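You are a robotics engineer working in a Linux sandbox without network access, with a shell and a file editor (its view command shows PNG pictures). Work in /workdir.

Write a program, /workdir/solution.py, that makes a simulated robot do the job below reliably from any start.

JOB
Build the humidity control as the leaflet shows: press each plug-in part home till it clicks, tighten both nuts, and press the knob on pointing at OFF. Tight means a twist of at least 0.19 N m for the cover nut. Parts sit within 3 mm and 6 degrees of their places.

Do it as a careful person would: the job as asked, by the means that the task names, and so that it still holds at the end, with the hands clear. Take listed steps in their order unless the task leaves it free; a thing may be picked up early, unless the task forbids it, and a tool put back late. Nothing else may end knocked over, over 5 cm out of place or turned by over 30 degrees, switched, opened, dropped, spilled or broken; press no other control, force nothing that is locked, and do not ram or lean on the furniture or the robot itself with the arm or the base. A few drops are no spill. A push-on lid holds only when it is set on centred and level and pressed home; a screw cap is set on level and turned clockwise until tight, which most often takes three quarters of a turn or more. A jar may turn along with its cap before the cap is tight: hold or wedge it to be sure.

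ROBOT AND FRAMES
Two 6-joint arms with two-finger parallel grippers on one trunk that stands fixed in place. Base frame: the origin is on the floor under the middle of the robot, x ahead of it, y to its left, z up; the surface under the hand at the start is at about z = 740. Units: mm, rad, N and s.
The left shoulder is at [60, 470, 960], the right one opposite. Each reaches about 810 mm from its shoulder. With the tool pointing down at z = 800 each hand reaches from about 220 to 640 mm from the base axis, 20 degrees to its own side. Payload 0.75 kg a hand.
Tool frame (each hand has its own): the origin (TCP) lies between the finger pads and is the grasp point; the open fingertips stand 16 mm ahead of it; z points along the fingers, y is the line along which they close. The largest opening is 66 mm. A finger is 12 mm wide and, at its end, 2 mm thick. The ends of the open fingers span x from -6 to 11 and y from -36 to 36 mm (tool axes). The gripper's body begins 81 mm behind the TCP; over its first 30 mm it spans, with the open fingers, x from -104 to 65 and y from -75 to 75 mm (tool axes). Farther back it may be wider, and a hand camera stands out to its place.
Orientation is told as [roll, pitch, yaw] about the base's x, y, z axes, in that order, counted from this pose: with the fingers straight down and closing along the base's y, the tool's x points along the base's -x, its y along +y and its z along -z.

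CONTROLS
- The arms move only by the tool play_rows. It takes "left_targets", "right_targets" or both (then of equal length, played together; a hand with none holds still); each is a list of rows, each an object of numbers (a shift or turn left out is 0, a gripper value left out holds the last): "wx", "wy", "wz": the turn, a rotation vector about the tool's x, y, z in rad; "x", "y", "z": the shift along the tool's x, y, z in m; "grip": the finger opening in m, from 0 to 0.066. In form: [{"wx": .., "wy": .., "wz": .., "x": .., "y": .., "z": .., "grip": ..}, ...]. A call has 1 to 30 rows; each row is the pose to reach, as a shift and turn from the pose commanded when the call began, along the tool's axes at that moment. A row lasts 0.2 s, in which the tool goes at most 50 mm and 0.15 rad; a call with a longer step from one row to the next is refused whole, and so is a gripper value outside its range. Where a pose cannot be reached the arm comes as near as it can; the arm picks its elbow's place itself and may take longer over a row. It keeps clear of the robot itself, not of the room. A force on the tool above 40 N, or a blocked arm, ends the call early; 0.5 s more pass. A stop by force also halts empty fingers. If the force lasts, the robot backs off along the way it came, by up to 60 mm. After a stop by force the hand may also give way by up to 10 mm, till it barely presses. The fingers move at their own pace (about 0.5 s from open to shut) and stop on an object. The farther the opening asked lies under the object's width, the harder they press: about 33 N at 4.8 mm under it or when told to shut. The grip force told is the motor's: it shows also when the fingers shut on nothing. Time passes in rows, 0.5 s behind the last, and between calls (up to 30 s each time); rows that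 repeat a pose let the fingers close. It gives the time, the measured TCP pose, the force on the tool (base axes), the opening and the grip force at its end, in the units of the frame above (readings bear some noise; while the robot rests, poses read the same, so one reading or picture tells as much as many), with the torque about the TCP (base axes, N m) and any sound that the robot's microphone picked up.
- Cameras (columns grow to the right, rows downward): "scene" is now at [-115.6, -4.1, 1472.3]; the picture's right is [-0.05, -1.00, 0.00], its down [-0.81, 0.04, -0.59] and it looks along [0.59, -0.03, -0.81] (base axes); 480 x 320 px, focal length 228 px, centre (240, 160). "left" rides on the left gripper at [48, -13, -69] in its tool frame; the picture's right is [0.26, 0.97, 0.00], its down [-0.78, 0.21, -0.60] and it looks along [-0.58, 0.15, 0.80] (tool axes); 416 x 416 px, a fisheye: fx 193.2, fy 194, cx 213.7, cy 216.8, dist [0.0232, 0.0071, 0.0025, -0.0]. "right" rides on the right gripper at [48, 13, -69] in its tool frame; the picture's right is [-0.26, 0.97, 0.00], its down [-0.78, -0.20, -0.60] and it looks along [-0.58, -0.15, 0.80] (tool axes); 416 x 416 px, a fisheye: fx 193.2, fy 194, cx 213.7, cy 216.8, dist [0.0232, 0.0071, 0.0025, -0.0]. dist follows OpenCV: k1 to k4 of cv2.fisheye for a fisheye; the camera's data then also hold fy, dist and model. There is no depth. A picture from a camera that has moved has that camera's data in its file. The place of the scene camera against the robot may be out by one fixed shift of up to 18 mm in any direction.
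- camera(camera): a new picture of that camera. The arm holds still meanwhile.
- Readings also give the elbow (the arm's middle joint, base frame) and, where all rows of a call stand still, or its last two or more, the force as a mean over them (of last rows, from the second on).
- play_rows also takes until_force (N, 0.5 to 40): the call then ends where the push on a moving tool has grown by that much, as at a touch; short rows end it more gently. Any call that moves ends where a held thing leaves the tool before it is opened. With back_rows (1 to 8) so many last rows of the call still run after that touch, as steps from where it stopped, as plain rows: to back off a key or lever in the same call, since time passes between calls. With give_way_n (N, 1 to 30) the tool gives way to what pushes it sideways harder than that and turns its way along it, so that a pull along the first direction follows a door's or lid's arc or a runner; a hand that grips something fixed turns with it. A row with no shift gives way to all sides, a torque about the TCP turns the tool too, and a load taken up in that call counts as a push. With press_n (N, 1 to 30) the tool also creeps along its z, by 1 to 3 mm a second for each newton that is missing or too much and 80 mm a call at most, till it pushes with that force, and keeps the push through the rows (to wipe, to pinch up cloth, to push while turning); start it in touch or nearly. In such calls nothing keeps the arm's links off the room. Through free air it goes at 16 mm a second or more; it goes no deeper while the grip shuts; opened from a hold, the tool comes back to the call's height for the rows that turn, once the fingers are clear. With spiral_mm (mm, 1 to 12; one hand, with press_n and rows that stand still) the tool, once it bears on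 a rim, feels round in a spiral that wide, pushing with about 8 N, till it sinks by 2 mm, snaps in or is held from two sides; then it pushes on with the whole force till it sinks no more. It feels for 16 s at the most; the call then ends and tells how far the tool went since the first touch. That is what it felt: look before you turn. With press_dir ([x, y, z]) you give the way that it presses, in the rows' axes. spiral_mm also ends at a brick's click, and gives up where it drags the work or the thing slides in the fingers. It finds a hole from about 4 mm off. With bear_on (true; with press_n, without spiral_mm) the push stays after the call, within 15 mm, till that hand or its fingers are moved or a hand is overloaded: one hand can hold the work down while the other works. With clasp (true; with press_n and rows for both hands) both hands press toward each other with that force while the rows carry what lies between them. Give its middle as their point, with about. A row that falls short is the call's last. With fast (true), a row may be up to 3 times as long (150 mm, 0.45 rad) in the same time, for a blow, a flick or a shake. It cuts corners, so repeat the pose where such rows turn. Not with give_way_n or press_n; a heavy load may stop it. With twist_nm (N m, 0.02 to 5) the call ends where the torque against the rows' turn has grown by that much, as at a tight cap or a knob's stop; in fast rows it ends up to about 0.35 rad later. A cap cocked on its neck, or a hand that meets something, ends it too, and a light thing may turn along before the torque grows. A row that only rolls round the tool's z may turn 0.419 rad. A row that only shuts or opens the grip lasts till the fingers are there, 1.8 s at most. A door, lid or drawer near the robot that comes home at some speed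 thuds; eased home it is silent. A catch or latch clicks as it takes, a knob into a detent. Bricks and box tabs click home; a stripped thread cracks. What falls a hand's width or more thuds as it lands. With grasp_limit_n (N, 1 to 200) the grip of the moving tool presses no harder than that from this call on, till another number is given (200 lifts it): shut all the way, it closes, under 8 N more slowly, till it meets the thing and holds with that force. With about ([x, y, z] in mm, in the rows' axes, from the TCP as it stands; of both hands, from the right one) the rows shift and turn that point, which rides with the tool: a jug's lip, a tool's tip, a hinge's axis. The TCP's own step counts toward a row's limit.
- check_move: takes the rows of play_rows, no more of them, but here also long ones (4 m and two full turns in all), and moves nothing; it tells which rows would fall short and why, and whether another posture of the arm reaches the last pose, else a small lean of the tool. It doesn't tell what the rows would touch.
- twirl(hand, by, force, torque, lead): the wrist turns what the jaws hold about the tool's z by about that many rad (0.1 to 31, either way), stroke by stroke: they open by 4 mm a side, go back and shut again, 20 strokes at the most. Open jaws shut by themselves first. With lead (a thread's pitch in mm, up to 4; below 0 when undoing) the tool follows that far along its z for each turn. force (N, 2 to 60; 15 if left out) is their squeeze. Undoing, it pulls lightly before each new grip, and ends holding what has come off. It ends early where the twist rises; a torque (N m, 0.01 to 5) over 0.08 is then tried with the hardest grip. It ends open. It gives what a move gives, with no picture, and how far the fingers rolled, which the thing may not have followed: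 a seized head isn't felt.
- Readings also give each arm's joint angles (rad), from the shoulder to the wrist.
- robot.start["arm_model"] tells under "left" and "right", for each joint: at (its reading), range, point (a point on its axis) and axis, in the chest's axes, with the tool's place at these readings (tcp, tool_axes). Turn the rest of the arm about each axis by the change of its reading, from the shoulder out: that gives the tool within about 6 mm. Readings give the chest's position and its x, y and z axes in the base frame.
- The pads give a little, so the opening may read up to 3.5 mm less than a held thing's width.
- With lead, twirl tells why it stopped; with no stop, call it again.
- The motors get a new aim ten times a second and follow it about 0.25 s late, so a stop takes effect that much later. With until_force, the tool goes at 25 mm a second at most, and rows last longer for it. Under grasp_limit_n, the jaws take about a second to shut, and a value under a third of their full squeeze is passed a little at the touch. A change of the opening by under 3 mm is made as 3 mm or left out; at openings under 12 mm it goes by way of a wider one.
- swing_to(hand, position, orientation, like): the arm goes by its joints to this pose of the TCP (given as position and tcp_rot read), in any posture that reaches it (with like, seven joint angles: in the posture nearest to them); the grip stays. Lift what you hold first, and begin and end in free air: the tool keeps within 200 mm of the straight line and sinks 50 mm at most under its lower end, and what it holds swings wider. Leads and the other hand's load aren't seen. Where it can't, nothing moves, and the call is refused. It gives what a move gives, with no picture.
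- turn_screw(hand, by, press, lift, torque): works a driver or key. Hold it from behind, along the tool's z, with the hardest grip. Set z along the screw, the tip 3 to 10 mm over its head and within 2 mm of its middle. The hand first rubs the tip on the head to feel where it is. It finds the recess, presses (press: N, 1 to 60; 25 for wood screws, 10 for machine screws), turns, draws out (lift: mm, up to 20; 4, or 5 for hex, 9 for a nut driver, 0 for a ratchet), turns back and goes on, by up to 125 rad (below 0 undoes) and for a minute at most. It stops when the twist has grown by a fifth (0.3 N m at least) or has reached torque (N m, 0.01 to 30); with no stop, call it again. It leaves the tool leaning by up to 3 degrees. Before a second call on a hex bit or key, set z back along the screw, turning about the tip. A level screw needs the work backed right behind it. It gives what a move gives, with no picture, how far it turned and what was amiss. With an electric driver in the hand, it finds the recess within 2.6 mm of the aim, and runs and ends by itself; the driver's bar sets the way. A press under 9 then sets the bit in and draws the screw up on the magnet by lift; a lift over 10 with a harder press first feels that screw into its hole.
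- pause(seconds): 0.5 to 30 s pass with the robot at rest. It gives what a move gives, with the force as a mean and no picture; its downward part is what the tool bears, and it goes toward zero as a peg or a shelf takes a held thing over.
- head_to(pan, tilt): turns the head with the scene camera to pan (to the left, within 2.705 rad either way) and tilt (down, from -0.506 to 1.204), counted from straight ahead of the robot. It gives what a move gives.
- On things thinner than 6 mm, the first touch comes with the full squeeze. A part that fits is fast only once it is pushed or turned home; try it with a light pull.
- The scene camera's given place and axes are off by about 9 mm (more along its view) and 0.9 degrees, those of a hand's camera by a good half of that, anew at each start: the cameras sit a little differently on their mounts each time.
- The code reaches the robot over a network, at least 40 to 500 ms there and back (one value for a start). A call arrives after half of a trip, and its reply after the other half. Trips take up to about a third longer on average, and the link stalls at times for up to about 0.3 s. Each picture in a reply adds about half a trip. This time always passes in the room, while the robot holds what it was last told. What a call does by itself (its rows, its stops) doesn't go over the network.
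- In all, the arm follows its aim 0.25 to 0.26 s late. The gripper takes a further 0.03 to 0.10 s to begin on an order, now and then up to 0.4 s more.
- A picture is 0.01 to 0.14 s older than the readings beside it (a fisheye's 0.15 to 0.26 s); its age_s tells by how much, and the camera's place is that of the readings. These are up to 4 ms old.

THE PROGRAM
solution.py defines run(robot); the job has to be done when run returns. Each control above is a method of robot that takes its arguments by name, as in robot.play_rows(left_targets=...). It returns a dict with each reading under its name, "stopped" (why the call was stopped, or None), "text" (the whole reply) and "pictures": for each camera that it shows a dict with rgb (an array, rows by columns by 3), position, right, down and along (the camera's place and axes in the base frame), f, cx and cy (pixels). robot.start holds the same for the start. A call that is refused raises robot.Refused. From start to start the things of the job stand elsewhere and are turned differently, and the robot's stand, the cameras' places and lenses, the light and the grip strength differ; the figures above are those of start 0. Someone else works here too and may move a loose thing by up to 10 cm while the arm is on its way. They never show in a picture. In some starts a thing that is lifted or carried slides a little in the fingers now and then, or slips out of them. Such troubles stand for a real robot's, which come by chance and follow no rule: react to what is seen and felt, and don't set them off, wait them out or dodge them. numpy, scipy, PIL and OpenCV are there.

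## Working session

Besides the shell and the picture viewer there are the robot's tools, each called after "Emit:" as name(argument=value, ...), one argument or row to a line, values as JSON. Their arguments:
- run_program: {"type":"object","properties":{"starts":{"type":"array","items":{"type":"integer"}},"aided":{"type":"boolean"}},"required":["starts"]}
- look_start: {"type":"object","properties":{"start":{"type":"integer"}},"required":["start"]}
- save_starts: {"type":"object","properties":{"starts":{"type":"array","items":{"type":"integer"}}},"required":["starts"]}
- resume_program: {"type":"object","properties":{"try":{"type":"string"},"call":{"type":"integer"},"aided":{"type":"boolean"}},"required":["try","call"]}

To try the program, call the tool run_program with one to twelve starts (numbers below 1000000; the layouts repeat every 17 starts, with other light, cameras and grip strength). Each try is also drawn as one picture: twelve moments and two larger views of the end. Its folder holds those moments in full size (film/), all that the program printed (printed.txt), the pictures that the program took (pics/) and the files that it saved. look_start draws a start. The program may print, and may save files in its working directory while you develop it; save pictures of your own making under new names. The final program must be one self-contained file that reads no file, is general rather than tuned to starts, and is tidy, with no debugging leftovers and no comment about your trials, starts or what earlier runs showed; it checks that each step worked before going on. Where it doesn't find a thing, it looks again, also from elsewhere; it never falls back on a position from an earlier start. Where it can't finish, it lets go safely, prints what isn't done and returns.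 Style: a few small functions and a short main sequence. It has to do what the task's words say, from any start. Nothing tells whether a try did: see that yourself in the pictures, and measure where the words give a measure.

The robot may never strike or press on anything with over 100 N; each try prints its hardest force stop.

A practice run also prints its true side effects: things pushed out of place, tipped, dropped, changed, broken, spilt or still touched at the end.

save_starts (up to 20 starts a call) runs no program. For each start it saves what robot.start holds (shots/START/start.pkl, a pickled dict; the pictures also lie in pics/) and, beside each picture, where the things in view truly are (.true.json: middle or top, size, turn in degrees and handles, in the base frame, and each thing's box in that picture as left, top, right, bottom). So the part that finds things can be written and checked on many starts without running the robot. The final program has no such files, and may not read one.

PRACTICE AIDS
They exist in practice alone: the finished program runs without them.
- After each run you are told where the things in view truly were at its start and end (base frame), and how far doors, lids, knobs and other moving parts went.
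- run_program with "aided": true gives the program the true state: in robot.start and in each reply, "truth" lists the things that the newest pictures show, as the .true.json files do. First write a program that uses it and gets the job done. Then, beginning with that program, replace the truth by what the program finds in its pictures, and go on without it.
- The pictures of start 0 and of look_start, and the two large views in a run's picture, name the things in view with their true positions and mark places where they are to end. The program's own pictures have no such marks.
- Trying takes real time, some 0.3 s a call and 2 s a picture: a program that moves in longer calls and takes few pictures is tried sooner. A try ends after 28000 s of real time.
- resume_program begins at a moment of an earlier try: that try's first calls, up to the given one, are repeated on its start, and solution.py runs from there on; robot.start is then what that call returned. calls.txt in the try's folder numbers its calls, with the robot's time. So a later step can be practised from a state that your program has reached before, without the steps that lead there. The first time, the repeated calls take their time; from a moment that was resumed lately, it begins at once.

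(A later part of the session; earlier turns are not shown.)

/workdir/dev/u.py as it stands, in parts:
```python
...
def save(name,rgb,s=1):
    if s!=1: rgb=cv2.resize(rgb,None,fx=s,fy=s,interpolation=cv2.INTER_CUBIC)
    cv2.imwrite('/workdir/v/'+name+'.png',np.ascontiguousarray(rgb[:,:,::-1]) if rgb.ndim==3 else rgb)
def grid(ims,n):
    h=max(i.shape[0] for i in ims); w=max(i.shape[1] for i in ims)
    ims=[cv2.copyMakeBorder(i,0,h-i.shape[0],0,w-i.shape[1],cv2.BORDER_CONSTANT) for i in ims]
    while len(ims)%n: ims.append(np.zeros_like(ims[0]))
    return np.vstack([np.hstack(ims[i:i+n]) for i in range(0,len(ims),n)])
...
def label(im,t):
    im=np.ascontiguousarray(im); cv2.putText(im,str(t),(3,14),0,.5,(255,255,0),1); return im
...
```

```bash
cd /workdir; (python dev/x38.py 2 540 > /tmp/mc2.txt 2>&1 &); sleep 560; cat /tmp/mc1.txt /tmp/mc2.txt | awk '{for(i=1;i<=NF;i++) if($i=="FIT"||$i=="SHOVE"||$i=="put"||$i=="take"){print $(i-1),$i; break}}' | sort | uniq -c; grep -h '\[' /tmp/mc1.txt /tmp/mc2.txt | cut -c1-900; grep -h -v FIT /tmp/mc1.txt /tmp/mc2.txt | cut -c1-200
```

```text
    146 2 FIT
    136 4 FIT
      2 6 FIT
064_start736 red fuse 56 -181 20 LETGO 33 ['take right tilt 15 close [0. 1. 0.]', 'LETGO', 'take right tilt 15 close [0. 1. 0.]', 'LETGO', 'take right tilt 15 close [0. 1. 0.]', 'LETGO', 'take right tilt 15 close [0. 1. 0.]', 'LETGO', 'take right tilt 10 close [-0. -1. -0.]', 'LETGO', 'take right tilt 10 close [-0. -1. -0.]', 'LETGO', 'take right tilt 10 close [-0. -1. -0.]', 'LETGO', 'take right tilt 10 close [-0. -1. -0.]', 'LETGO', 'take right tilt 1 close [0. 1. 0.]', 'LETGO', 'take right tilt 1 close [0. 1. 0.]', 'LETGO']
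064_start736 red fuse 56 -181 20 LETGO 33 ['take right tilt 15 close [0. 1. 0.]', 'LETGO', 'take right tilt 15 close [0. 1. 0.]', 'LETGO', 'take right tilt 15 close [0. 1. 0.]', 'LETGO', 'take right t
```

```bash
cd /workdir; pkill -f x38.py; cat src/[a-k]_*.py > solution.py; cp solution.py bak/solution_071.py; diff bak/solution_067.py solution.py; awk 'length>120' solution.py | wc -l; python -m pyflakes solution.py 2>&1 | head; python -c "import runpy; print(runpy.run_path('solution.py')['run'])"
```

```text
799c799
<         self.misses, self.taken_from = [], None
---
>         self.misses, self.taken_from, self.taken_for = [], None, None
1955c1955,1957
<     tool = (place if arm.load else part.pose) @ grasp
---
>     tool, taken_for, part.taken_for = (place if arm.load else part.pose) @ grasp, part.taken_for, None
>     if taken_for is not None and distance(tool, taken_for)[0] > 12:
>         part.misses.append(taken_for)  # the hold has turned out unfit for the move that it was meant for
1960a1963
>             part.taken_for = place @ grasp if arm.load else None
0
python3.13: No module named pyflakes
<function run at 0x7fc2fd06fec0>
```

Emit:
run_program(
  starts=[902,903,904,905,907,908,910,911,913,914,916,917],
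  aided=false,
)

```text
start 902: the program ran to its end; ended at 1679 s after 1034 calls; force stops 0; side effects: none; picture: runs/071_start902/film.png
truly, at the start (base frame, mm): circuit board middle [540.0, 245.0, 796.0], turned -90.0 degrees; control cover middle [560.0, -345.0, 782.0], turned 4.0 degrees; plug-in relay middle [333.0, 289.0, 763.0], turned 163.0 degrees; plug-in relay middle [448.0, 144.0, 763.0], turned -54.0 degrees; purple fuse middle [355.0, 101.0, 756.0], turned 122.0 degrees; red fuse middle [348.0, -87.0, 756.0], turned -67.0 degrees; humidity sensor middle [411.0, 52.0, 759.0], turned -135.0 degrees; green terminal plug middle [337.0, -196.0, 758.0], turned -154.0 degrees; orange terminal plug middle [300.0, -7.0, 753.0], turned 49.0 degrees; blue terminal plug middle [331.0, -279.0, 758.0], turned 139.0 degrees; grey terminal plug middle [404.0, -83.0, 758.0], turned -112.0 degrees; cover nut middle [415.0, -335.0, 758.0], turned -90.0 degrees; cover nut middle [362.0, -379.0, 758.0], turned 21.0 degrees; control knob middle [375.0, -10.0, 762.0], turned -20.0 degrees; control kit board middle [470.0, -10.0, 750.0], turned -90.0 degrees; control case middle [515.0, -10.0, 787.0], turned -90.0 degrees
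truly, at the end (base frame, mm): circuit board middle [514.0, -11.0, 800.0], turned -90.0 degrees; control cover middle [514.0, -11.0, 791.0], turned -90.0 degrees; cover nut middle [514.0, 75.0, 817.0], turned 91.0 degrees; control knob middle [514.0, -11.0, 834.0], turned -89.0 degrees
circuit board: done
red fuse: done
purple fuse: done
sensor: the sensor is not where it was
sensor: done
first relay: done
second relay: done
green plug: done
orange plug: done
blue plug: done
grey plug: done
cover: the right arm was stopped: stopped in row 11 (right hand): the held thing left the tool; the commanded pose is now the measured one
cover: done
left nut: done
right nut: the right nut is not where it was
right nut: done
knob: done
The humidity control is built.

start 903: the program ran to its end; ended at 1923 s after 1121 calls; force stops 0; side effects: none; picture: runs/071_start903/film.png
truly, at the start (base frame, mm): circuit board middle [590.0, 195.0, 796.0], turned -90.0 degrees; control cover middle [557.0, -296.0, 783.0], turned -90.0 degrees; plug-in relay middle [486.0, 129.0, 763.0], turned 50.0 degrees; plug-in relay middle [501.0, 251.0, 763.0], turned -92.0 degrees; purple fuse middle [429.0, 51.0, 756.0], turned -180.0 degrees; red fuse middle [373.0, 207.0, 756.0], turned -33.0 degrees; humidity sensor middle [449.0, -3.0, 759.0], turned -45.0 degrees; green terminal plug middle [389.0, -237.0, 758.0], turned -90.0 degrees; orange terminal plug middle [369.0, -93.0, 758.0], turned -172.0 degrees; blue terminal plug middle [412.0, -354.0, 758.0], turned -23.0 degrees; grey terminal plug middle [377.0, -129.0, 758.0], turned -5.0 degrees; cover nut middle [455.0, -406.0, 758.0], turned -113.0 degrees; cover nut middle [405.0, -385.0, 758.0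], turned -90.0 degrees; control knob middle [425.0, -60.0, 762.0], turned -20.0 degrees; control kit board middle [520.0, -60.0, 750.0], turned -90.0 degrees; control case middle [565.0, -60.0, 787.0], turned -90.0 degrees
truly, at the end (base frame, mm): circuit board middle [566.0, -61.0, 800.0], turned -90.0 degrees; control cover middle [566.0, -61.0, 791.0], turned -90.0 degrees; cover nut middle [566.0, 25.0, 817.0], turned 128.0 degrees; control knob middle [566.0, -61.0, 834.0], turned -88.0 degrees
circuit board: done
red fuse: done
purple fuse: done
sensor: done
first relay: done
second relay: done
green plug: done
orange plug: done
blue plug: done
grey plug: done
cover: done
left nut: done
right nut: done
knob: done
The humidity control is built.

start 904: the program ran to its end; ended at 1968 s after 1289 calls; force stops 0; side effects: none; picture: runs/071_start904/film.png
truly, at the start (base frame, mm): circuit board middle [590.0, 245.0, 796.0], turned -90.0 degrees; control cover middle [590.0, -265.0, 783.0], turned -90.0 degrees; plug-in relay middle [452.0, 342.0, 763.0], turned -38.0 degrees; plug-in relay middle [604.0, 119.0, 763.0], turned 63.0 degrees; purple fuse middle [425.0, 135.0, 764.0], turned -90.0 degrees; red fuse middle [371.0, -40.0, 756.0], turned 89.0 degrees; humidity sensor middle [533.0, 120.0, 759.0], turned 131.0 degrees; green terminal plug middle [361.0, -199.0, 758.0], turned -76.0 degrees; orange terminal plug middle [367.0, -92.0, 758.0], turned 134.0 degrees; blue terminal plug middle [363.0, -360.0, 758.0], turned 89.0 degrees; grey terminal plug middle [425.0, -150.0, 765.0], turned -90.0 degrees; cover nut middle [482.0, -342.0, 758.0], turned -69.0 degrees; cover nut middle [436.0, -401.0, 749.0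], turned 34.0 degrees; control knob middle [451.0, 23.0, 762.0], turned 171.0 degrees; control kit board middle [520.0, -10.0, 750.0], turned -90.0 degrees; control case middle [565.0, -10.0, 787.0], turned -90.0 degrees
truly, at the end (base frame, mm): control cover middle [566.0, -10.0, 791.0], turned -90.0 degrees; cover nut middle [565.0, -96.0, 817.0], turned -53.0 degrees; cover nut middle [566.0, 76.0, 817.0], turned 68.0 degrees; control knob middle [565.0, -9.0, 834.0], turned -91.0 degrees
circuit board: done
red fuse: done
purple fuse: done
sensor: done
first relay: done
second relay: done
green plug: done
orange plug: done
blue plug: done
grey plug: done
cover: done
left nut: done
right nut: done
knob: done
The humidity control is built.

start 905: the program ran to its end; ended at 1567 s after 972 calls; force stops 0; side effects: none; picture: runs/071_start905/film.png
truly, at the start (base frame, mm): circuit board middle [540.0, 195.0, 796.0], turned -90.0 degrees; control cover middle [540.0, -315.0, 783.0], turned -90.0 degrees; plug-in relay middle [377.0, 304.0, 763.0], turned 33.0 degrees; plug-in relay middle [645.0, 213.0, 757.0], turned -7.0 degrees; purple fuse middle [436.0, 68.0, 756.0], turned 12.0 degrees; red fuse middle [444.0, 170.0, 756.0], turned -133.0 degrees; humidity sensor middle [404.0, 31.0, 759.0], turned -79.0 degrees; green terminal plug middle [340.0, -203.0, 758.0], turned 173.0 degrees; orange terminal plug middle [327.0, -92.0, 758.0], turned -95.0 degrees; blue terminal plug middle [314.0, -319.0, 758.0], turned 18.0 degrees; grey terminal plug middle [333.0, -155.0, 758.0], turned 123.0 degrees; cover nut middle [430.0, -418.0, 758.0], turned 25.0 degrees; cover nut middle [313.0, -416.0, 758.0], turned -122.0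 degrees; control knob middle [375.0, -60.0, 762.0], turned -20.0 degrees; control kit board middle [470.0, -60.0, 750.0], turned -90.0 degrees; control case middle [515.0, -60.0, 787.0], turned -90.0 degrees
truly, at the end (base frame, mm): circuit board middle [515.0, -60.0, 800.0], turned -90.0 degrees; control cover middle [516.0, -60.0, 791.0], turned -90.0 degrees; cover nut middle [516.0, 26.0, 817.0], turned -61.0 degrees; control knob middle [515.0, -60.0, 834.0], turned -88.0 degrees
circuit board: done
red fuse: done
purple fuse: done
sensor: done
first relay: done
second relay: done
green plug: done
orange plug: done
blue plug: done
grey plug: done
cover: done
left nut: done
right nut: done
knob: done
The humidity control is built.

start 907: the program ran to its end; ended at 2021 s after 1269 calls; force stops 1, the hardest at 49 N; side effects: none; picture: runs/071_start907/film.png
truly, at the start (base frame, mm): circuit board middle [540.0, 295.0, 796.0], turned -90.0 degrees; control cover middle [564.0, -245.0, 783.0], turned 88.0 degrees; plug-in relay middle [428.0, 451.0, 754.0], turned 80.0 degrees; plug-in relay middle [452.0, 204.0, 763.0], turned 77.0 degrees; purple fuse middle [355.0, 170.0, 756.0], turned 1.0 degrees; red fuse middle [293.0, 239.0, 744.0], turned 50.0 degrees; humidity sensor middle [409.0, -14.0, 759.0], turned 36.0 degrees; green terminal plug middle [314.0, -168.0, 758.0], turned 180.0 degrees; orange terminal plug middle [342.0, -55.0, 758.0], turned -47.0 degrees; blue terminal plug middle [313.0, -208.0, 758.0], turned -98.0 degrees; grey terminal plug middle [375.0, -100.0, 765.0], turned -90.0 degrees; cover nut middle [404.0, -315.0, 758.0], turned 28.0 degrees; cover nut middle [359.0, -250.0, 758.0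], turned 149.0 degrees; control knob middle [375.0, 40.0, 762.0], turned -20.0 degrees; control kit board middle [470.0, 40.0, 750.0], turned -90.0 degrees; control case middle [515.0, 40.0, 787.0], turned -90.0 degrees
truly, at the end (base frame, mm): control cover middle [516.0, 40.0, 791.0], turned -90.0 degrees; cover nut middle [516.0, 126.0, 817.0], turned -63.0 degrees; cover nut middle [516.0, -46.0, 817.0], turned -142.0 degrees; control knob middle [517.0, 41.0, 834.0], turned -91.0 degrees
circuit board: done
red fuse: the left arm was stopped: stopped in row 1 (left hand): the force on the tool passed its limit at 49 N (the readings are from after the stop); the commanded pose is now the measured one
red fuse: done
purple fuse: done
sensor: done
first relay: done
second relay: done
green plug: done
orange plug: the orange plug did not click
orange plug: done
blue plug: done
grey plug: the grey plug slid in the fingers
grey plug: done
cover: done
left nut: done
right nut: done
knob: done
The humidity control is built.

start 908: the program ran to its end; ended at 1500 s after 760 calls; force stops 5, the hardest at 43 N; side effects: none; picture: runs/071_start908/film.png
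truly, at the start (base frame, mm): circuit board middle [590.0, 295.0, 796.0], turned -90.0 degrees; control cover middle [620.0, -240.0, 783.0], turned 86.0 degrees; plug-in relay middle [370.0, 448.0, 757.0], turned 80.0 degrees; plug-in relay middle [496.0, 368.0, 763.0], turned -71.0 degrees; purple fuse middle [416.0, 157.0, 756.0], turned 99.0 degrees; red fuse middle [522.0, 441.0, 744.0], turned 157.0 degrees; humidity sensor middle [455.0, 86.0, 759.0], turned 158.0 degrees; green terminal plug middle [372.0, -176.0, 758.0], turned -66.0 degrees; orange terminal plug middle [352.0, -25.0, 754.0], turned 54.0 degrees; blue terminal plug middle [393.0, -231.0, 758.0], turned 107.0 degrees; grey terminal plug middle [374.0, -93.0, 758.0], turned -102.0 degrees; cover nut middle [470.0, -250.0, 758.0], turned 91.0 degrees; cover nut middle [355.0, -358.0, 747.0], turned -90.0 degrees; control knob middle [446.0, 20.0, 762.0], turned -85.0 degrees; control kit board middle [520.0, 40.0, 750.0], turned -90.0 degrees; control case middle [565.0, 40.0, 787.0], turned -90.0 degrees
truly, at the end (base frame, mm): circuit board middle [565.0, 23.0, 803.0], turned -90.0 degrees; control cover middle [620.0, -240.0, 783.0], turned 86.0 degrees; plug-in relay middle [604.0, -12.0, 788.0], turned 90.0 degrees; plug-in relay middle [601.0, 19.0, 789.0], turned 90.0 degrees; purple fuse middle [563.0, 83.0, 781.0], turned 90.0 degrees; red fuse middle [563.0, 53.0, 782.0], turned 91.0 degrees; humidity sensor middle [561.0, -25.0, 789.0], turned 90.0 degrees; green terminal plug middle [372.0, -176.0, 758.0], turned -66.0 degrees; orange terminal plug middle [349.0, -25.0, 753.0], turned 59.0 degrees; blue terminal plug middle [393.0, -231.0, 758.0], turned 107.0 degrees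; grey terminal plug middle [375.0, -93.0, 758.0], turned -102.0 degrees; cover nut middle [470.0, -250.0, 758.0], turned 91.0 degrees; cover nut middle [355.0, -358.0, 747.0], turned -90.0 degrees; control knob middle [446.0, 20.0, 762.0], turned -85.0 degrees
circuit board: done
red fuse: done
purple fuse: done
sensor: done
first relay: done
second relay: the second relay slid in the fingers
second relay: the right arm was stopped: stopped in row 4 (right hand): the force on the tool passed its limit at 40 N (the readings are from after the stop); the commanded pose is now the measured one
second relay: the second relay did not go in
second relay: the second relay did not go in
second relay: the right arm was stopped: stopped in row 7 (right hand): the force on the tool passed its limit at 40 N (the readings are from after the stop); the commanded pose is now the measured one
second relay: the right arm was stopped: stopped in row 7 (right hand): the force on the tool passed its limit at 40 N (the readings are from after the stop); the commanded pose is now the measured one
second relay: the right arm was stopped: stopped in row 8 (right hand): the force on the tool passed its limit at 40 N (the readings are from after the stop); the commanded pose is now the measured one
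second relay: the right arm was stopped: stopped in row 8 (right hand): the force on the tool passed its limit at 43 N (the readings are from after the stop); the commanded pose is now the measured one
second relay: the second relay did not click
second relay: the second relay is not where it was
Not done: second relay, green plug, orange plug, blue plug, grey plug, cover, left nut, right nut, knob

start 910: the program ran to its end; ended at 1751 s after 1051 calls; force stops 0; side effects: none; picture: runs/071_start910/film.png
truly, at the start (base frame, mm): circuit board middle [540.0, 295.0, 796.0], turned -90.0 degrees; control cover middle [555.0, -228.0, 783.0], turned 2.0 degrees; plug-in relay middle [420.0, 406.0, 763.0], turned 19.0 degrees; plug-in relay middle [428.0, 246.0, 763.0], turned -111.0 degrees; purple fuse middle [426.0, 54.0, 756.0], turned 89.0 degrees; red fuse middle [344.0, 377.0, 756.0], turned 84.0 degrees; humidity sensor middle [356.0, 161.0, 759.0], turned 45.0 degrees; green terminal plug middle [316.0, -157.0, 758.0], turned 73.0 degrees; orange terminal plug middle [343.0, -45.0, 758.0], turned -15.0 degrees; blue terminal plug middle [321.0, -258.0, 758.0], turned -12.0 degrees; grey terminal plug middle [400.0, -109.0, 758.0], turned 177.0 degrees; cover nut middle [311.0, -314.0, 758.0], turned -155.0 degrees; control knob middle [365.0, 17.0, 762.0], turned 101.0 degrees; control kit board middle [470.0, 40.0, 750.0], turned -90.0 degrees; control case middle [515.0, 40.0, 787.0], turned -90.0 degrees
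truly, at the end (base frame, mm): control cover middle [515.0, 40.0, 791.0], turned -90.0 degrees; cover nut middle [516.0, 126.0, 817.0], turned 115.0 degrees; cover nut middle [515.0, -46.0, 817.0], turned -56.0 degrees; control knob middle [516.0, 40.0, 834.0], turned -89.0 degrees
circuit board: done
red fuse: done
purple fuse: done
sensor: done
first relay: done
second relay: done
green plug: done
orange plug: done
blue plug: done
grey plug: the grey plug slipped out
grey plug: done
cover: done
left nut: done
right nut: done
knob: done
The humidity control is built.

start 911: the program ran to its end; ended at 1562 s after 970 calls; force stops 0; side effects: none; picture: runs/071_start911/film.png
truly, at the start (base frame, mm): circuit board middle [540.0, 245.0, 796.0], turned -90.0 degrees; control cover middle [529.0, -389.0, 783.0], turned 91.0 degrees; plug-in relay middle [430.0, 358.0, 763.0], turned 36.0 degrees; plug-in relay middle [413.0, 227.0, 763.0], turned 86.0 degrees; purple fuse middle [416.0, 58.0, 756.0], turned -54.0 degrees; red fuse middle [295.0, 255.0, 744.0], turned -45.0 degrees; humidity sensor middle [422.0, 105.0, 759.0], turned 57.0 degrees; green terminal plug middle [325.0, -207.0, 758.0], turned 57.0 degrees; orange terminal plug middle [335.0, -64.0, 758.0], turned -67.0 degrees; blue terminal plug middle [375.0, -270.0, 765.0], turned -90.0 degrees; grey terminal plug middle [375.0, -150.0, 765.0], turned -90.0 degrees; cover nut middle [415.0, -335.0, 758.0], turned -90.0 degrees; cover nut middle [300.0, -399.0, 747.0], turned -43.0 degrees; control knob middle [387.0, -3.0, 762.0], turned 75.0 degrees; control kit board middle [470.0, -10.0, 750.0], turned -90.0 degrees; control case middle [515.0, -10.0, 787.0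], turned -90.0 degrees
truly, at the end (base frame, mm): control cover middle [516.0, -10.0, 791.0], turned -90.0 degrees; cover nut middle [516.0, 76.0, 817.0], turned -39.0 degrees; cover nut middle [515.0, -96.0, 817.0], turned 35.0 degrees; control knob middle [516.0, -10.0, 834.0], turned -90.0 degrees
circuit board: the circuit board slid in the fingers
circuit board: done
red fuse: done
purple fuse: done
sensor: the sensor is not where it was
sensor: done
first relay: done
second relay: done
green plug: done
orange plug: done
blue plug: done
grey plug: the grey plug slid in the fingers
grey plug: the grey plug slid in the fingers
grey plug: done
cover: done
left nut: the left nut is not where it was
left nut: done
right nut: done
knob: done
The humidity control is built.

start 913: the program ran to its end; ended at 1486 s after 868 calls; force stops 0; side effects: none; picture: runs/071_start913/film.png
truly, at the start (base frame, mm): circuit board middle [540.0, 295.0, 796.0], turned -90.0 degrees; control cover middle [540.0, -215.0, 783.0], turned -90.0 degrees; plug-in relay middle [293.0, 440.0, 754.0], turned 143.0 degrees; plug-in relay middle [327.0, 121.0, 763.0], turned 107.0 degrees; purple fuse middle [393.0, 173.0, 764.0], turned -8.0 degrees; red fuse middle [330.0, 22.0, 756.0], turned -44.0 degrees; humidity sensor middle [428.0, 175.0, 759.0], turned 92.0 degrees; green terminal plug middle [375.0, -160.0, 765.0], turned -90.0 degrees; orange terminal plug middle [344.0, -35.0, 758.0], turned -118.0 degrees; blue terminal plug middle [339.0, -231.0, 758.0], turned 64.0 degrees; grey terminal plug middle [343.0, -104.0, 758.0], turned 119.0 degrees; cover nut middle [406.0, -316.0, 758.0], turned -97.0 degrees; cover nut middle [312.0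, -310.0, 758.0], turned -96.0 degrees; control knob middle [375.0, 40.0, 762.0], turned -20.0 degrees; control kit board middle [470.0, 40.0, 750.0], turned -90.0 degrees; control case middle [515.0, 40.0, 787.0], turned -90.0 degrees
truly, at the end (base frame, mm): control cover middle [516.0, 40.0, 791.0], turned -90.0 degrees; cover nut middle [516.0, 126.0, 817.0], turned 160.0 degrees; cover nut middle [515.0, -46.0, 817.0], turned 34.0 degrees; control knob middle [515.0, 41.0, 834.0], turned -90.0 degrees
circuit board: done
red fuse: done
purple fuse: the purple fuse is not where it was
purple fuse: done
sensor: done
first relay: done
second relay: done
green plug: done
orange plug: done
blue plug: done
grey plug: done
cover: done
left nut: done
right nut: done
knob: done
The humidity control is built.

start 914: the program ran to its end; ended at 1631 s after 1005 calls; force stops 0; side effects: none; picture: runs/071_start914/film.png
truly, at the start (base frame, mm): circuit board middle [540.0, 295.0, 796.0], turned -90.0 degrees; control cover middle [547.0, -241.0, 783.0], turned 93.0 degrees; plug-in relay middle [296.0, 361.0, 756.0], turned -180.0 degrees; plug-in relay middle [325.0, 274.0, 763.0], turned 114.0 degrees; purple fuse middle [405.0, 180.0, 756.0], turned -110.0 degrees; red fuse middle [340.0, 121.0, 756.0], turned 169.0 degrees; humidity sensor middle [382.0, 61.0, 759.0], turned -163.0 degrees; green terminal plug middle [300.0, -150.0, 754.0], turned -65.0 degrees; orange terminal plug middle [324.0, -16.0, 758.0], turned -48.0 degrees; blue terminal plug middle [348.0, -242.0, 758.0], turned 19.0 degrees; grey terminal plug middle [312.0, -82.0, 758.0], turned 128.0 degrees; cover nut middle [413.0, -313.0, 758.0], turned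 94.0 degrees; cover nut middle [327.0, -310.0, 758.0], turned 58.0 degrees; control knob middle [388.0, 12.0, 762.0], turned -21.0 degrees; control kit board middle [470.0, 40.0, 750.0], turned -90.0 degrees; control case middle [515.0, 40.0, 787.0], turned -90.0 degrees
truly, at the end (base frame, mm): control cover middle [516.0, 40.0, 791.0], turned -90.0 degrees; cover nut middle [516.0, 126.0, 817.0], turned -3.0 degrees; cover nut middle [516.0, -46.0, 817.0], turned -169.0 degrees; control knob middle [515.0, 41.0, 834.0], turned -90.0 degrees
circuit board: done
red fuse: done
purple fuse: done
sensor: done
first relay: done
second relay: done
green plug: done
orange plug: done
blue plug: done
grey plug: done
cover: done
left nut: done
right nut: done
knob: done
The humidity control is built.

start 916: the program ran to its end; ended at 2304 s after 1341 calls; force stops 0; side effects: none; picture: runs/071_start916/film.png
truly, at the start (base frame, mm): circuit board middle [590.0, 145.0, 796.0], turned -90.0 degrees; control cover middle [590.0, -365.0, 783.0], turned -90.0 degrees; plug-in relay middle [496.0, 176.0, 763.0], turned 116.0 degrees; plug-in relay middle [496.0, 287.0, 757.0], turned 112.0 degrees; purple fuse middle [548.0, 25.0, 756.0], turned -134.0 degrees; red fuse middle [657.0, -58.0, 756.0], turned 9.0 degrees; humidity sensor middle [473.0, 10.0, 759.0], turned 58.0 degrees; green terminal plug middle [401.0, -334.0, 758.0], turned 111.0 degrees; orange terminal plug middle [381.0, -179.0, 758.0], turned -132.0 degrees; blue terminal plug middle [451.0, -352.0, 758.0], turned -4.0 degrees; grey terminal plug middle [381.0, -256.0, 758.0], turned 19.0 degrees; cover nut middle [465.0, -402.0, 758.0], turned 127.0 degrees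; cover nut middle [438.0, -477.0, 758.0], turned 162.0 degrees; control knob middle [425.0, -110.0, 762.0], turned -20.0 degrees; control kit board middle [520.0, -110.0, 750.0], turned -90.0 degrees; control case middle [565.0, -110.0, 787.0], turned -90.0 degrees
truly, at the end (base frame, mm): circuit board middle [565.0, -110.0, 800.0], turned -90.0 degrees; control cover middle [565.0, -110.0, 791.0], turned -90.0 degrees; plug-in relay middle [601.0, -115.0, 785.0], turned -89.0 degrees; plug-in relay middle [601.0, -162.0, 786.0], turned -88.0 degrees; purple fuse middle [562.0, -51.0, 780.0], turned 91.0 degrees; red fuse middle [563.0, -81.0, 780.0], turned 92.0 degrees; humidity sensor middle [561.0, -158.0, 784.0], turned 91.0 degrees; orange terminal plug middle [522.0, -90.0, 781.0], turned 91.0 degrees; control knob middle [565.0, -110.0, 834.0], turned -89.0 degrees
circuit board: done
red fuse: done
purple fuse: done
sensor: done
first relay: the first relay slid in the fingers
first relay: done
second relay: done
green plug: done
orange plug: done
blue plug: done
grey plug: done
cover: done
left nut: done
right nut: done
knob: done
The humidity control is built.

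start 917: the program ran to its end; ended at 1877 s after 1086 calls; force stops 0; side effects: none; picture: runs/071_start917/film.png
truly, at the start (base frame, mm): circuit board middle [540.0, 195.0, 796.0], turned -90.0 degrees; control cover middle [566.0, -323.0, 783.0], turned 86.0 degrees; plug-in relay middle [332.0, 187.0, 763.0], turned 33.0 degrees; plug-in relay middle [381.0, 296.0, 763.0], turned 3.0 degrees; purple fuse middle [428.0, -60.0, 756.0], turned -59.0 degrees; red fuse middle [437.0, 272.0, 756.0], turned 157.0 degrees; humidity sensor middle [403.0, 64.0, 759.0], turned -81.0 degrees; green terminal plug middle [318.0, -285.0, 758.0], turned -13.0 degrees; orange terminal plug middle [326.0, -128.0, 758.0], turned 66.0 degrees; blue terminal plug middle [400.0, -309.0, 758.0], turned -97.0 degrees; grey terminal plug middle [335.0, -241.0, 758.0], turned -91.0 degrees; cover nut middle [438.0, -453.0, 747.0], turned 100.0 degrees; cover nut middle [297.0, -385.0, 749.0], turned 0.0 degrees; control knob middle [375.0, -60.0, 762.0], turned -20.0 degrees; control kit board middle [470.0, -60.0, 750.0], turned -90.0 degrees; control case middle [515.0, -60.0, 787.0], turned -90.0 degrees
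truly, at the end (base frame, mm): circuit board middle [515.0, -60.0, 800.0], turned -90.0 degrees; control cover middle [515.0, -60.0, 791.0], turned -90.0 degrees; cover nut middle [515.0, 26.0, 817.0], turned 27.0 degrees; control knob middle [515.0, -60.0, 834.0], turned -87.0 degrees
circuit board: done
red fuse: done
purple fuse: done
sensor: done
first relay: done
second relay: done
green plug: done
orange plug: done
blue plug: done
grey plug: the right arm fell short
grey plug: done
cover: done
left nut: the left nut slid in the fingers
left nut: done
right nut: done
knob: done
The humidity control is built.
```

```bash
cd /workdir; cat dev/fin.py; ls runs/071_start908/film; ls runs/071_start908/pics | wc -l
```

```text
import sys,glob,cv2,json,numpy as np
from u import *
ims=[]
for d in sorted(glob.glob(f'/workdir/runs/{sys.argv[1]}_start*')):
    fs=sorted(glob.glob(d+'/pics/*.png'),key=lambda f:int(f.split('/')[-1].split('_')[0]))
    im=cv2.imread(fs[-2])[:,:,::-1]
    ims.append(label(cv2.resize(im[60:260,88:338],(400,320),interpolation=cv2.INTER_CUBIC),d.split('start')[1]))
save('a',grid(ims,4))
00_0s.png
01_40s.png
02_84s.png
03_159s.png
04_247s.png
05_345s.png
06_531s.png
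07_732s.png
08_904s.png
09_1058s.png
10_1311s.png
11_1500s.png
270
```

View /workdir/runs/071_start908/film.png

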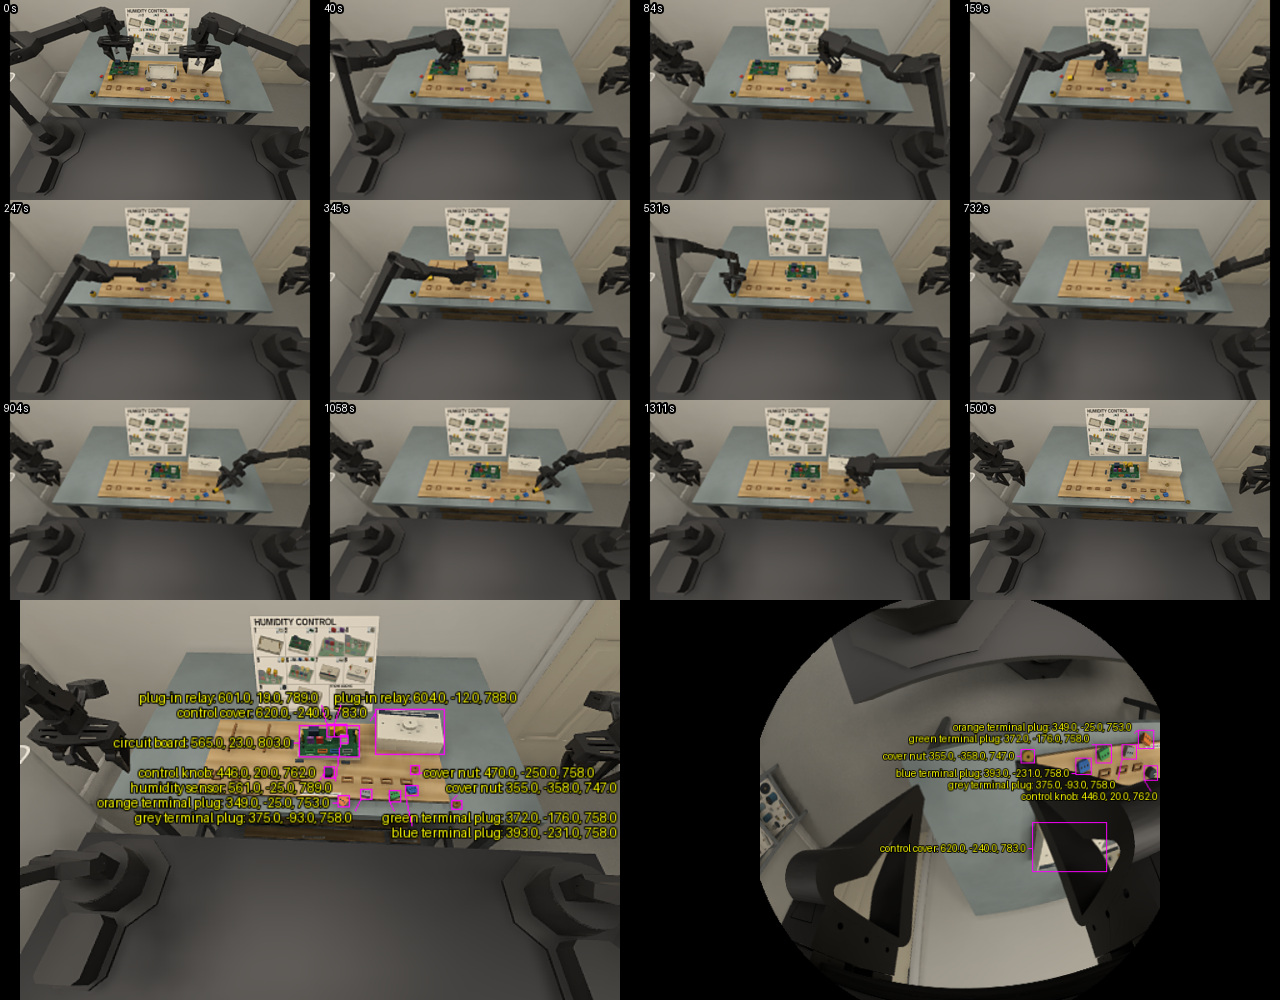

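```bash
cd /workdir; cat > dev/sheet2.py <<'EOF'
import sys,glob,cv2,json,numpy as np
from u import *
d,lo,hi=sys.argv[1],int(sys.argv[2]),int(sys.argv[3]); cols=int(sys.argv[4]) if len(sys.argv)>4 else 6; sz=1560//cols
fs=sorted(glob.glob(f'/workdir/runs/{d}/pics/*.png'),key=lambda f:int(f.split('/')[-1].split('_')[0]))
ims=[label(cv2.resize(cv2.imread(f)[20:320,63:363,::-1],(sz,sz),interpolation=cv2.INTER_AREA),f.split('/')[-1][:-4]) for f in fs if lo<=int(f.split('/')[-1].split('_')[0])<=hi and 'scene' not in f]
print(len(ims)); save('a',grid(ims,cols))
EOF
ls runs/071_start908/pics | grep png | sed 's/.png//' | sort -n | tr '\n' ' '; cd dev; python sheet2.py 071_start908 300 480 8; cat u.py | head -30
```

```text
000_left 000_right 000_scene 007_left 011_left 015_left 019_left 023_left 026_left 030_left 036_right 039_right 044_right 048_right 052_right 056_right 060_right 066_left 076_left 078_left 081_left 083_left 085_left 087_left 090_left 092_left 096_left 101_left 103_left 105_left 123_left 128_right 133_left 142_left 147_left 153_left 168_left 181_left 186_left 190_left 197_left 202_left 210_left 216_left 222_left 241_left 251_left 255_left 262_left 280_left 291_left 296_left 299_left 307_left 311_left 322_left 326_left 333_left 349_left 358_left 363_left 365_left 373_left 378_left 383_right 395_right 399_right 410_right 424_right 429_right 435_right 440_right 444_right 451_right 456_right 467_right 472_right 476_right 482_right 487_right 495_right 499_right 502_right 509_right 515_right 523_right 527_right 530_right 539_right 543_right 552_right 556_right 558_right 566_right 571_right 581_right 585_right 589_right 594_right 601_right 608_right 612_right 614_right 623_right 628_right 636_right 640_right 644_right 650_right 654_right 658_right 663_right 667_right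 671_right 677_right 681_right 683_right 692_right 697_right 705_right 710_right 714_right 719_right 724_right 726_right 735_right 740_right 748_right 753_right 760_right 782_right 803_right 807_right 812_left 816_right 25
import json, pickle, numpy as np, cv2
from scipy.spatial.transform import Rotation as Rot
def load_pic(path):
    p=json.load(open(path.replace('.png','.json')))
    for k in ['position','right','down','along','dist']:
        if k in p: p[k]=np.array(p[k],float)
    p['rgb']=cv2.imread(path)[:,:,::-1].copy()
    return p
def ray(p,uv):
    uv=np.atleast_2d(np.array(uv,float))
    x=(uv[:,0]-p['cx'])/p['f']; y=(uv[:,1]-p['cy'])/p.get('fy',p['f'])
    if p.get('model')=='fisheye':
        rd=np.hypot(x,y); th=rd.copy(); k=p['dist']
        for _ in range(8):
            t2=th*th; th=rd/(1+t2*(k[0]+t2*(k[1]+t2*(k[2]+t2*k[3]))))
        s=np.sin(th)/np.maximum(rd,1e-9); d=np.stack([x*s,y*s,np.cos(th)],1)
    else: d=np.stack([x,y,np.ones_like(x)],1)
    return d@np.array([p['right'],p['down'],p['along']])
def hit(p,uv,z):
    d=ray(p,uv); return p['position']+d*((z-p['position'][2])/d[:,2])[:,None]
def proj(p,X):
    X=np.asarray(X,float); c=(X-p['position'])@np.array([p['right'],p['down'],p['along']]).T
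    if p.get('model')=='fisheye':
        r=np.hypot(c[...,0],c[...,1]); th=np.arctan2(r,c[...,2]); k=p['dist']; t2=th*th
        s=th*(1+t2*(k[0]+t2*(k[1]+t2*(k[2]+t2*k[3]))))/np.maximum(r,1e-9)
    else: s=1/c[...,2]
    return np.stack([p['cx']+p['f']*c[...,0]*s,p['cy']+p.get('fy',p['f'])*c[...,1]*s],-1)
def save(name,rgb,s=1):
    if s!=1: rgb=cv2.resize(rgb,None,fx=s,fy=s,interpolation=cv2.INTER_CUBIC)
    cv2.imwrite('/workdir/v/'+name+'.png',np.ascontiguousarray(rgb[:,:,::-1]) if rgb.ndim==3 else rgb)
```

View /workdir/v/a.png

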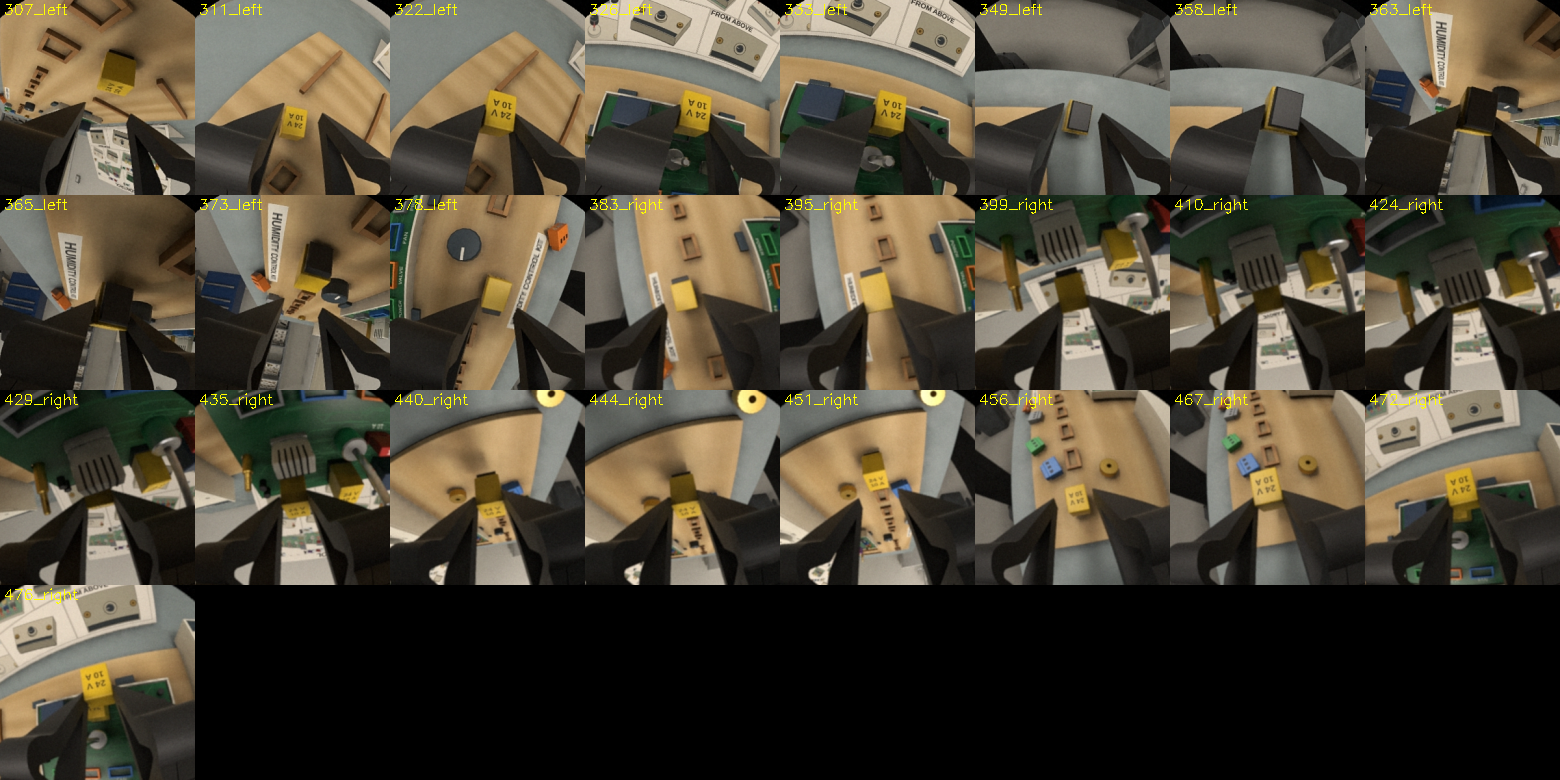

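```bash
cd /workdir/dev; python - <<'EOF'
from u import *
ims=[]
for n in ['395_right','399_right','410_right','424_right','429_right','435_right','456_right','472_right','482_right','803_right','807_right','812_left']:
    im=cv2.imread(f'/workdir/runs/071_start908/pics/{n}.png')[:,:,::-1]
    im=(255*(im/255.)**.7).astype(np.uint8)
    ims.append(label(np.ascontiguousarray(im),n))
save('a',grid(ims,4))
EOF
sed -n 375,470p ../runs/071_start908/calls.txt | tr '\n' ';'
```

```text
375 650.5 s play_rows;376 651.8 s play_rows;377 652.6 s play_rows;378 653.4 s play_rows;379 653.5 s camera;380 659.4 s swing_to;381 660.8 s play_rows;382 662.2 s play_rows;383 662.3 s camera;384 672.4 s play_rows;385 673.7 s play_rows;386 674.5 s swing_to;387 675.9 s play_rows;388 677.4 s play_rows;389 677.5 s camera;390 687.5 s play_rows;391 694.2 s play_rows;392 695.2 s play_rows;393 695.3 s camera;394 697.9 s play_rows;395 698.7 s play_rows;396 699.5 s play_rows;397 699.6 s camera;398 701.0 s play_rows;399 702.0 s play_rows;400 704.5 s play_rows;401 705.5 s play_rows;402 706.7 s play_rows;403 707.9 s play_rows;404 708.1 s camera;405 712.3 s play_rows;406 718.9 s play_rows;407 720.4 s play_rows;408 721.4 s play_rows;409 721.5 s camera;410 725.3 s play_rows;411 726.5 s play_rows;412 727.6 s play_rows;413 728.4 s play_rows;414 729.6 s play_rows;415 730.6 s play_rows;416 731.6 s play_rows;417 732.6 s play_rows;418 734.3 s play_rows;419 734.5 s camera;420 741.0 s play_rows;421 747.7 s play_rows;422 753.4 s play_rows;423 754.6 s play_rows;424 754.7 s camera;425 762.7 s play_rows;426 764.5 s play_rows;427 766.6 s play_rows;428 766.7 s camera;429 774.7 s play_rows;430 778.2 s play_rows;431 780.4 s play_rows;432 783.0 s play_rows;433 783.1 s camera;434 791.6 s play_rows;435 794.9 s play_rows;436 797.1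 s play_rows;437 799.5 s play_rows;438 799.6 s camera;439 807.8 s play_rows;440 811.2 s play_rows;441 813.4 s play_rows;442 814.3 s swing_to;443 815.9 s play_rows;444 817.4 s play_rows;445 817.5 s camera;446 826.6 s play_rows;447 832.8 s play_rows;448 833.8 s play_rows;449 833.9 s camera;450 835.7 s play_rows;451 836.5 s play_rows;452 836.7 s camera;453 838.0 s play_rows;454 839.0 s play_rows;455 841.3 s play_rows;456 842.3 s play_rows;457 843.6 s play_rows;458 844.8 s play_rows;459 844.9 s camera;460 849.7 s play_rows;461 856.3 s play_rows;462 858.0 s play_rows;463 859.0 s play_rows;464 859.1 s camera;465 860.8 s play_rows;466 862.2 s play_rows;467 863.3 s play_rows;468 864.1 s play_rows;469 865.4 s play_rows;470 866.6 s play_rows;
```

View /workdir/v/a.png

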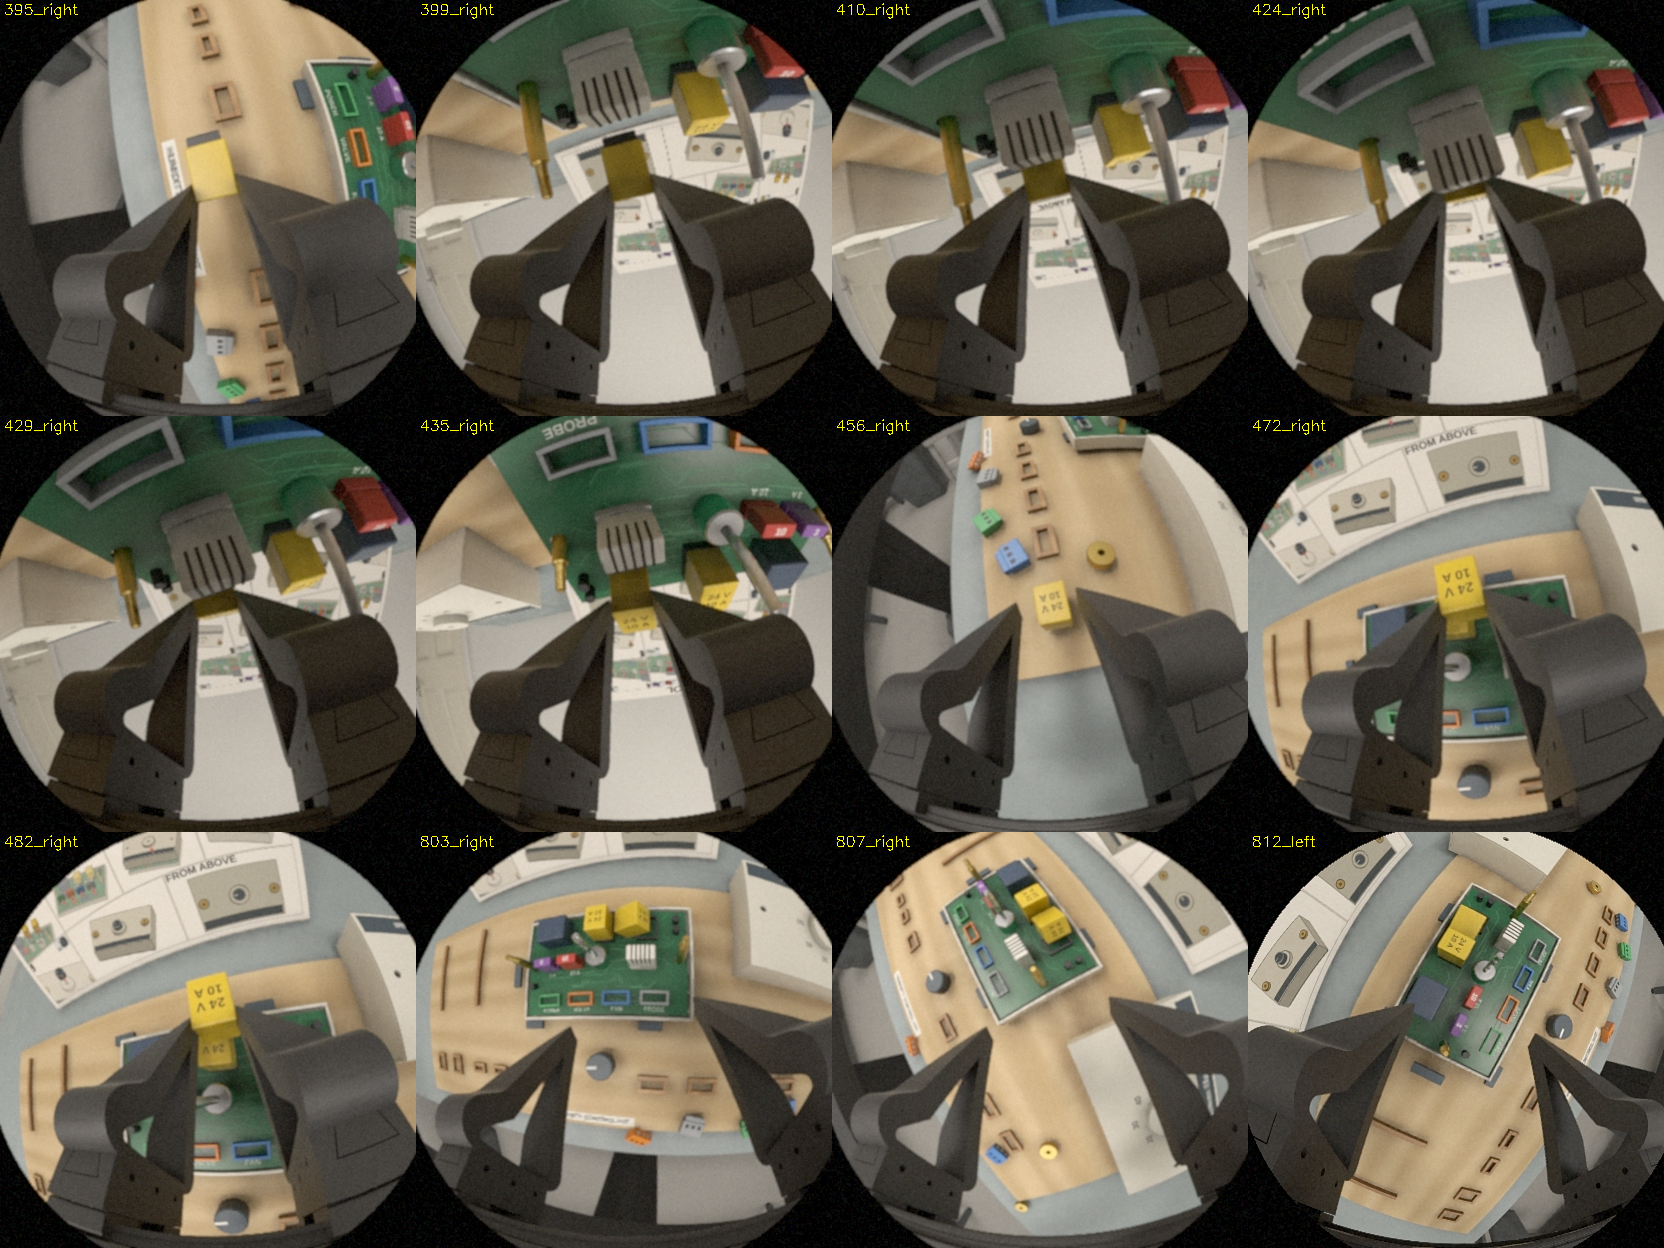

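```bash
cd /workdir/dev; python fin.py 071
```

```text
(no output)
```

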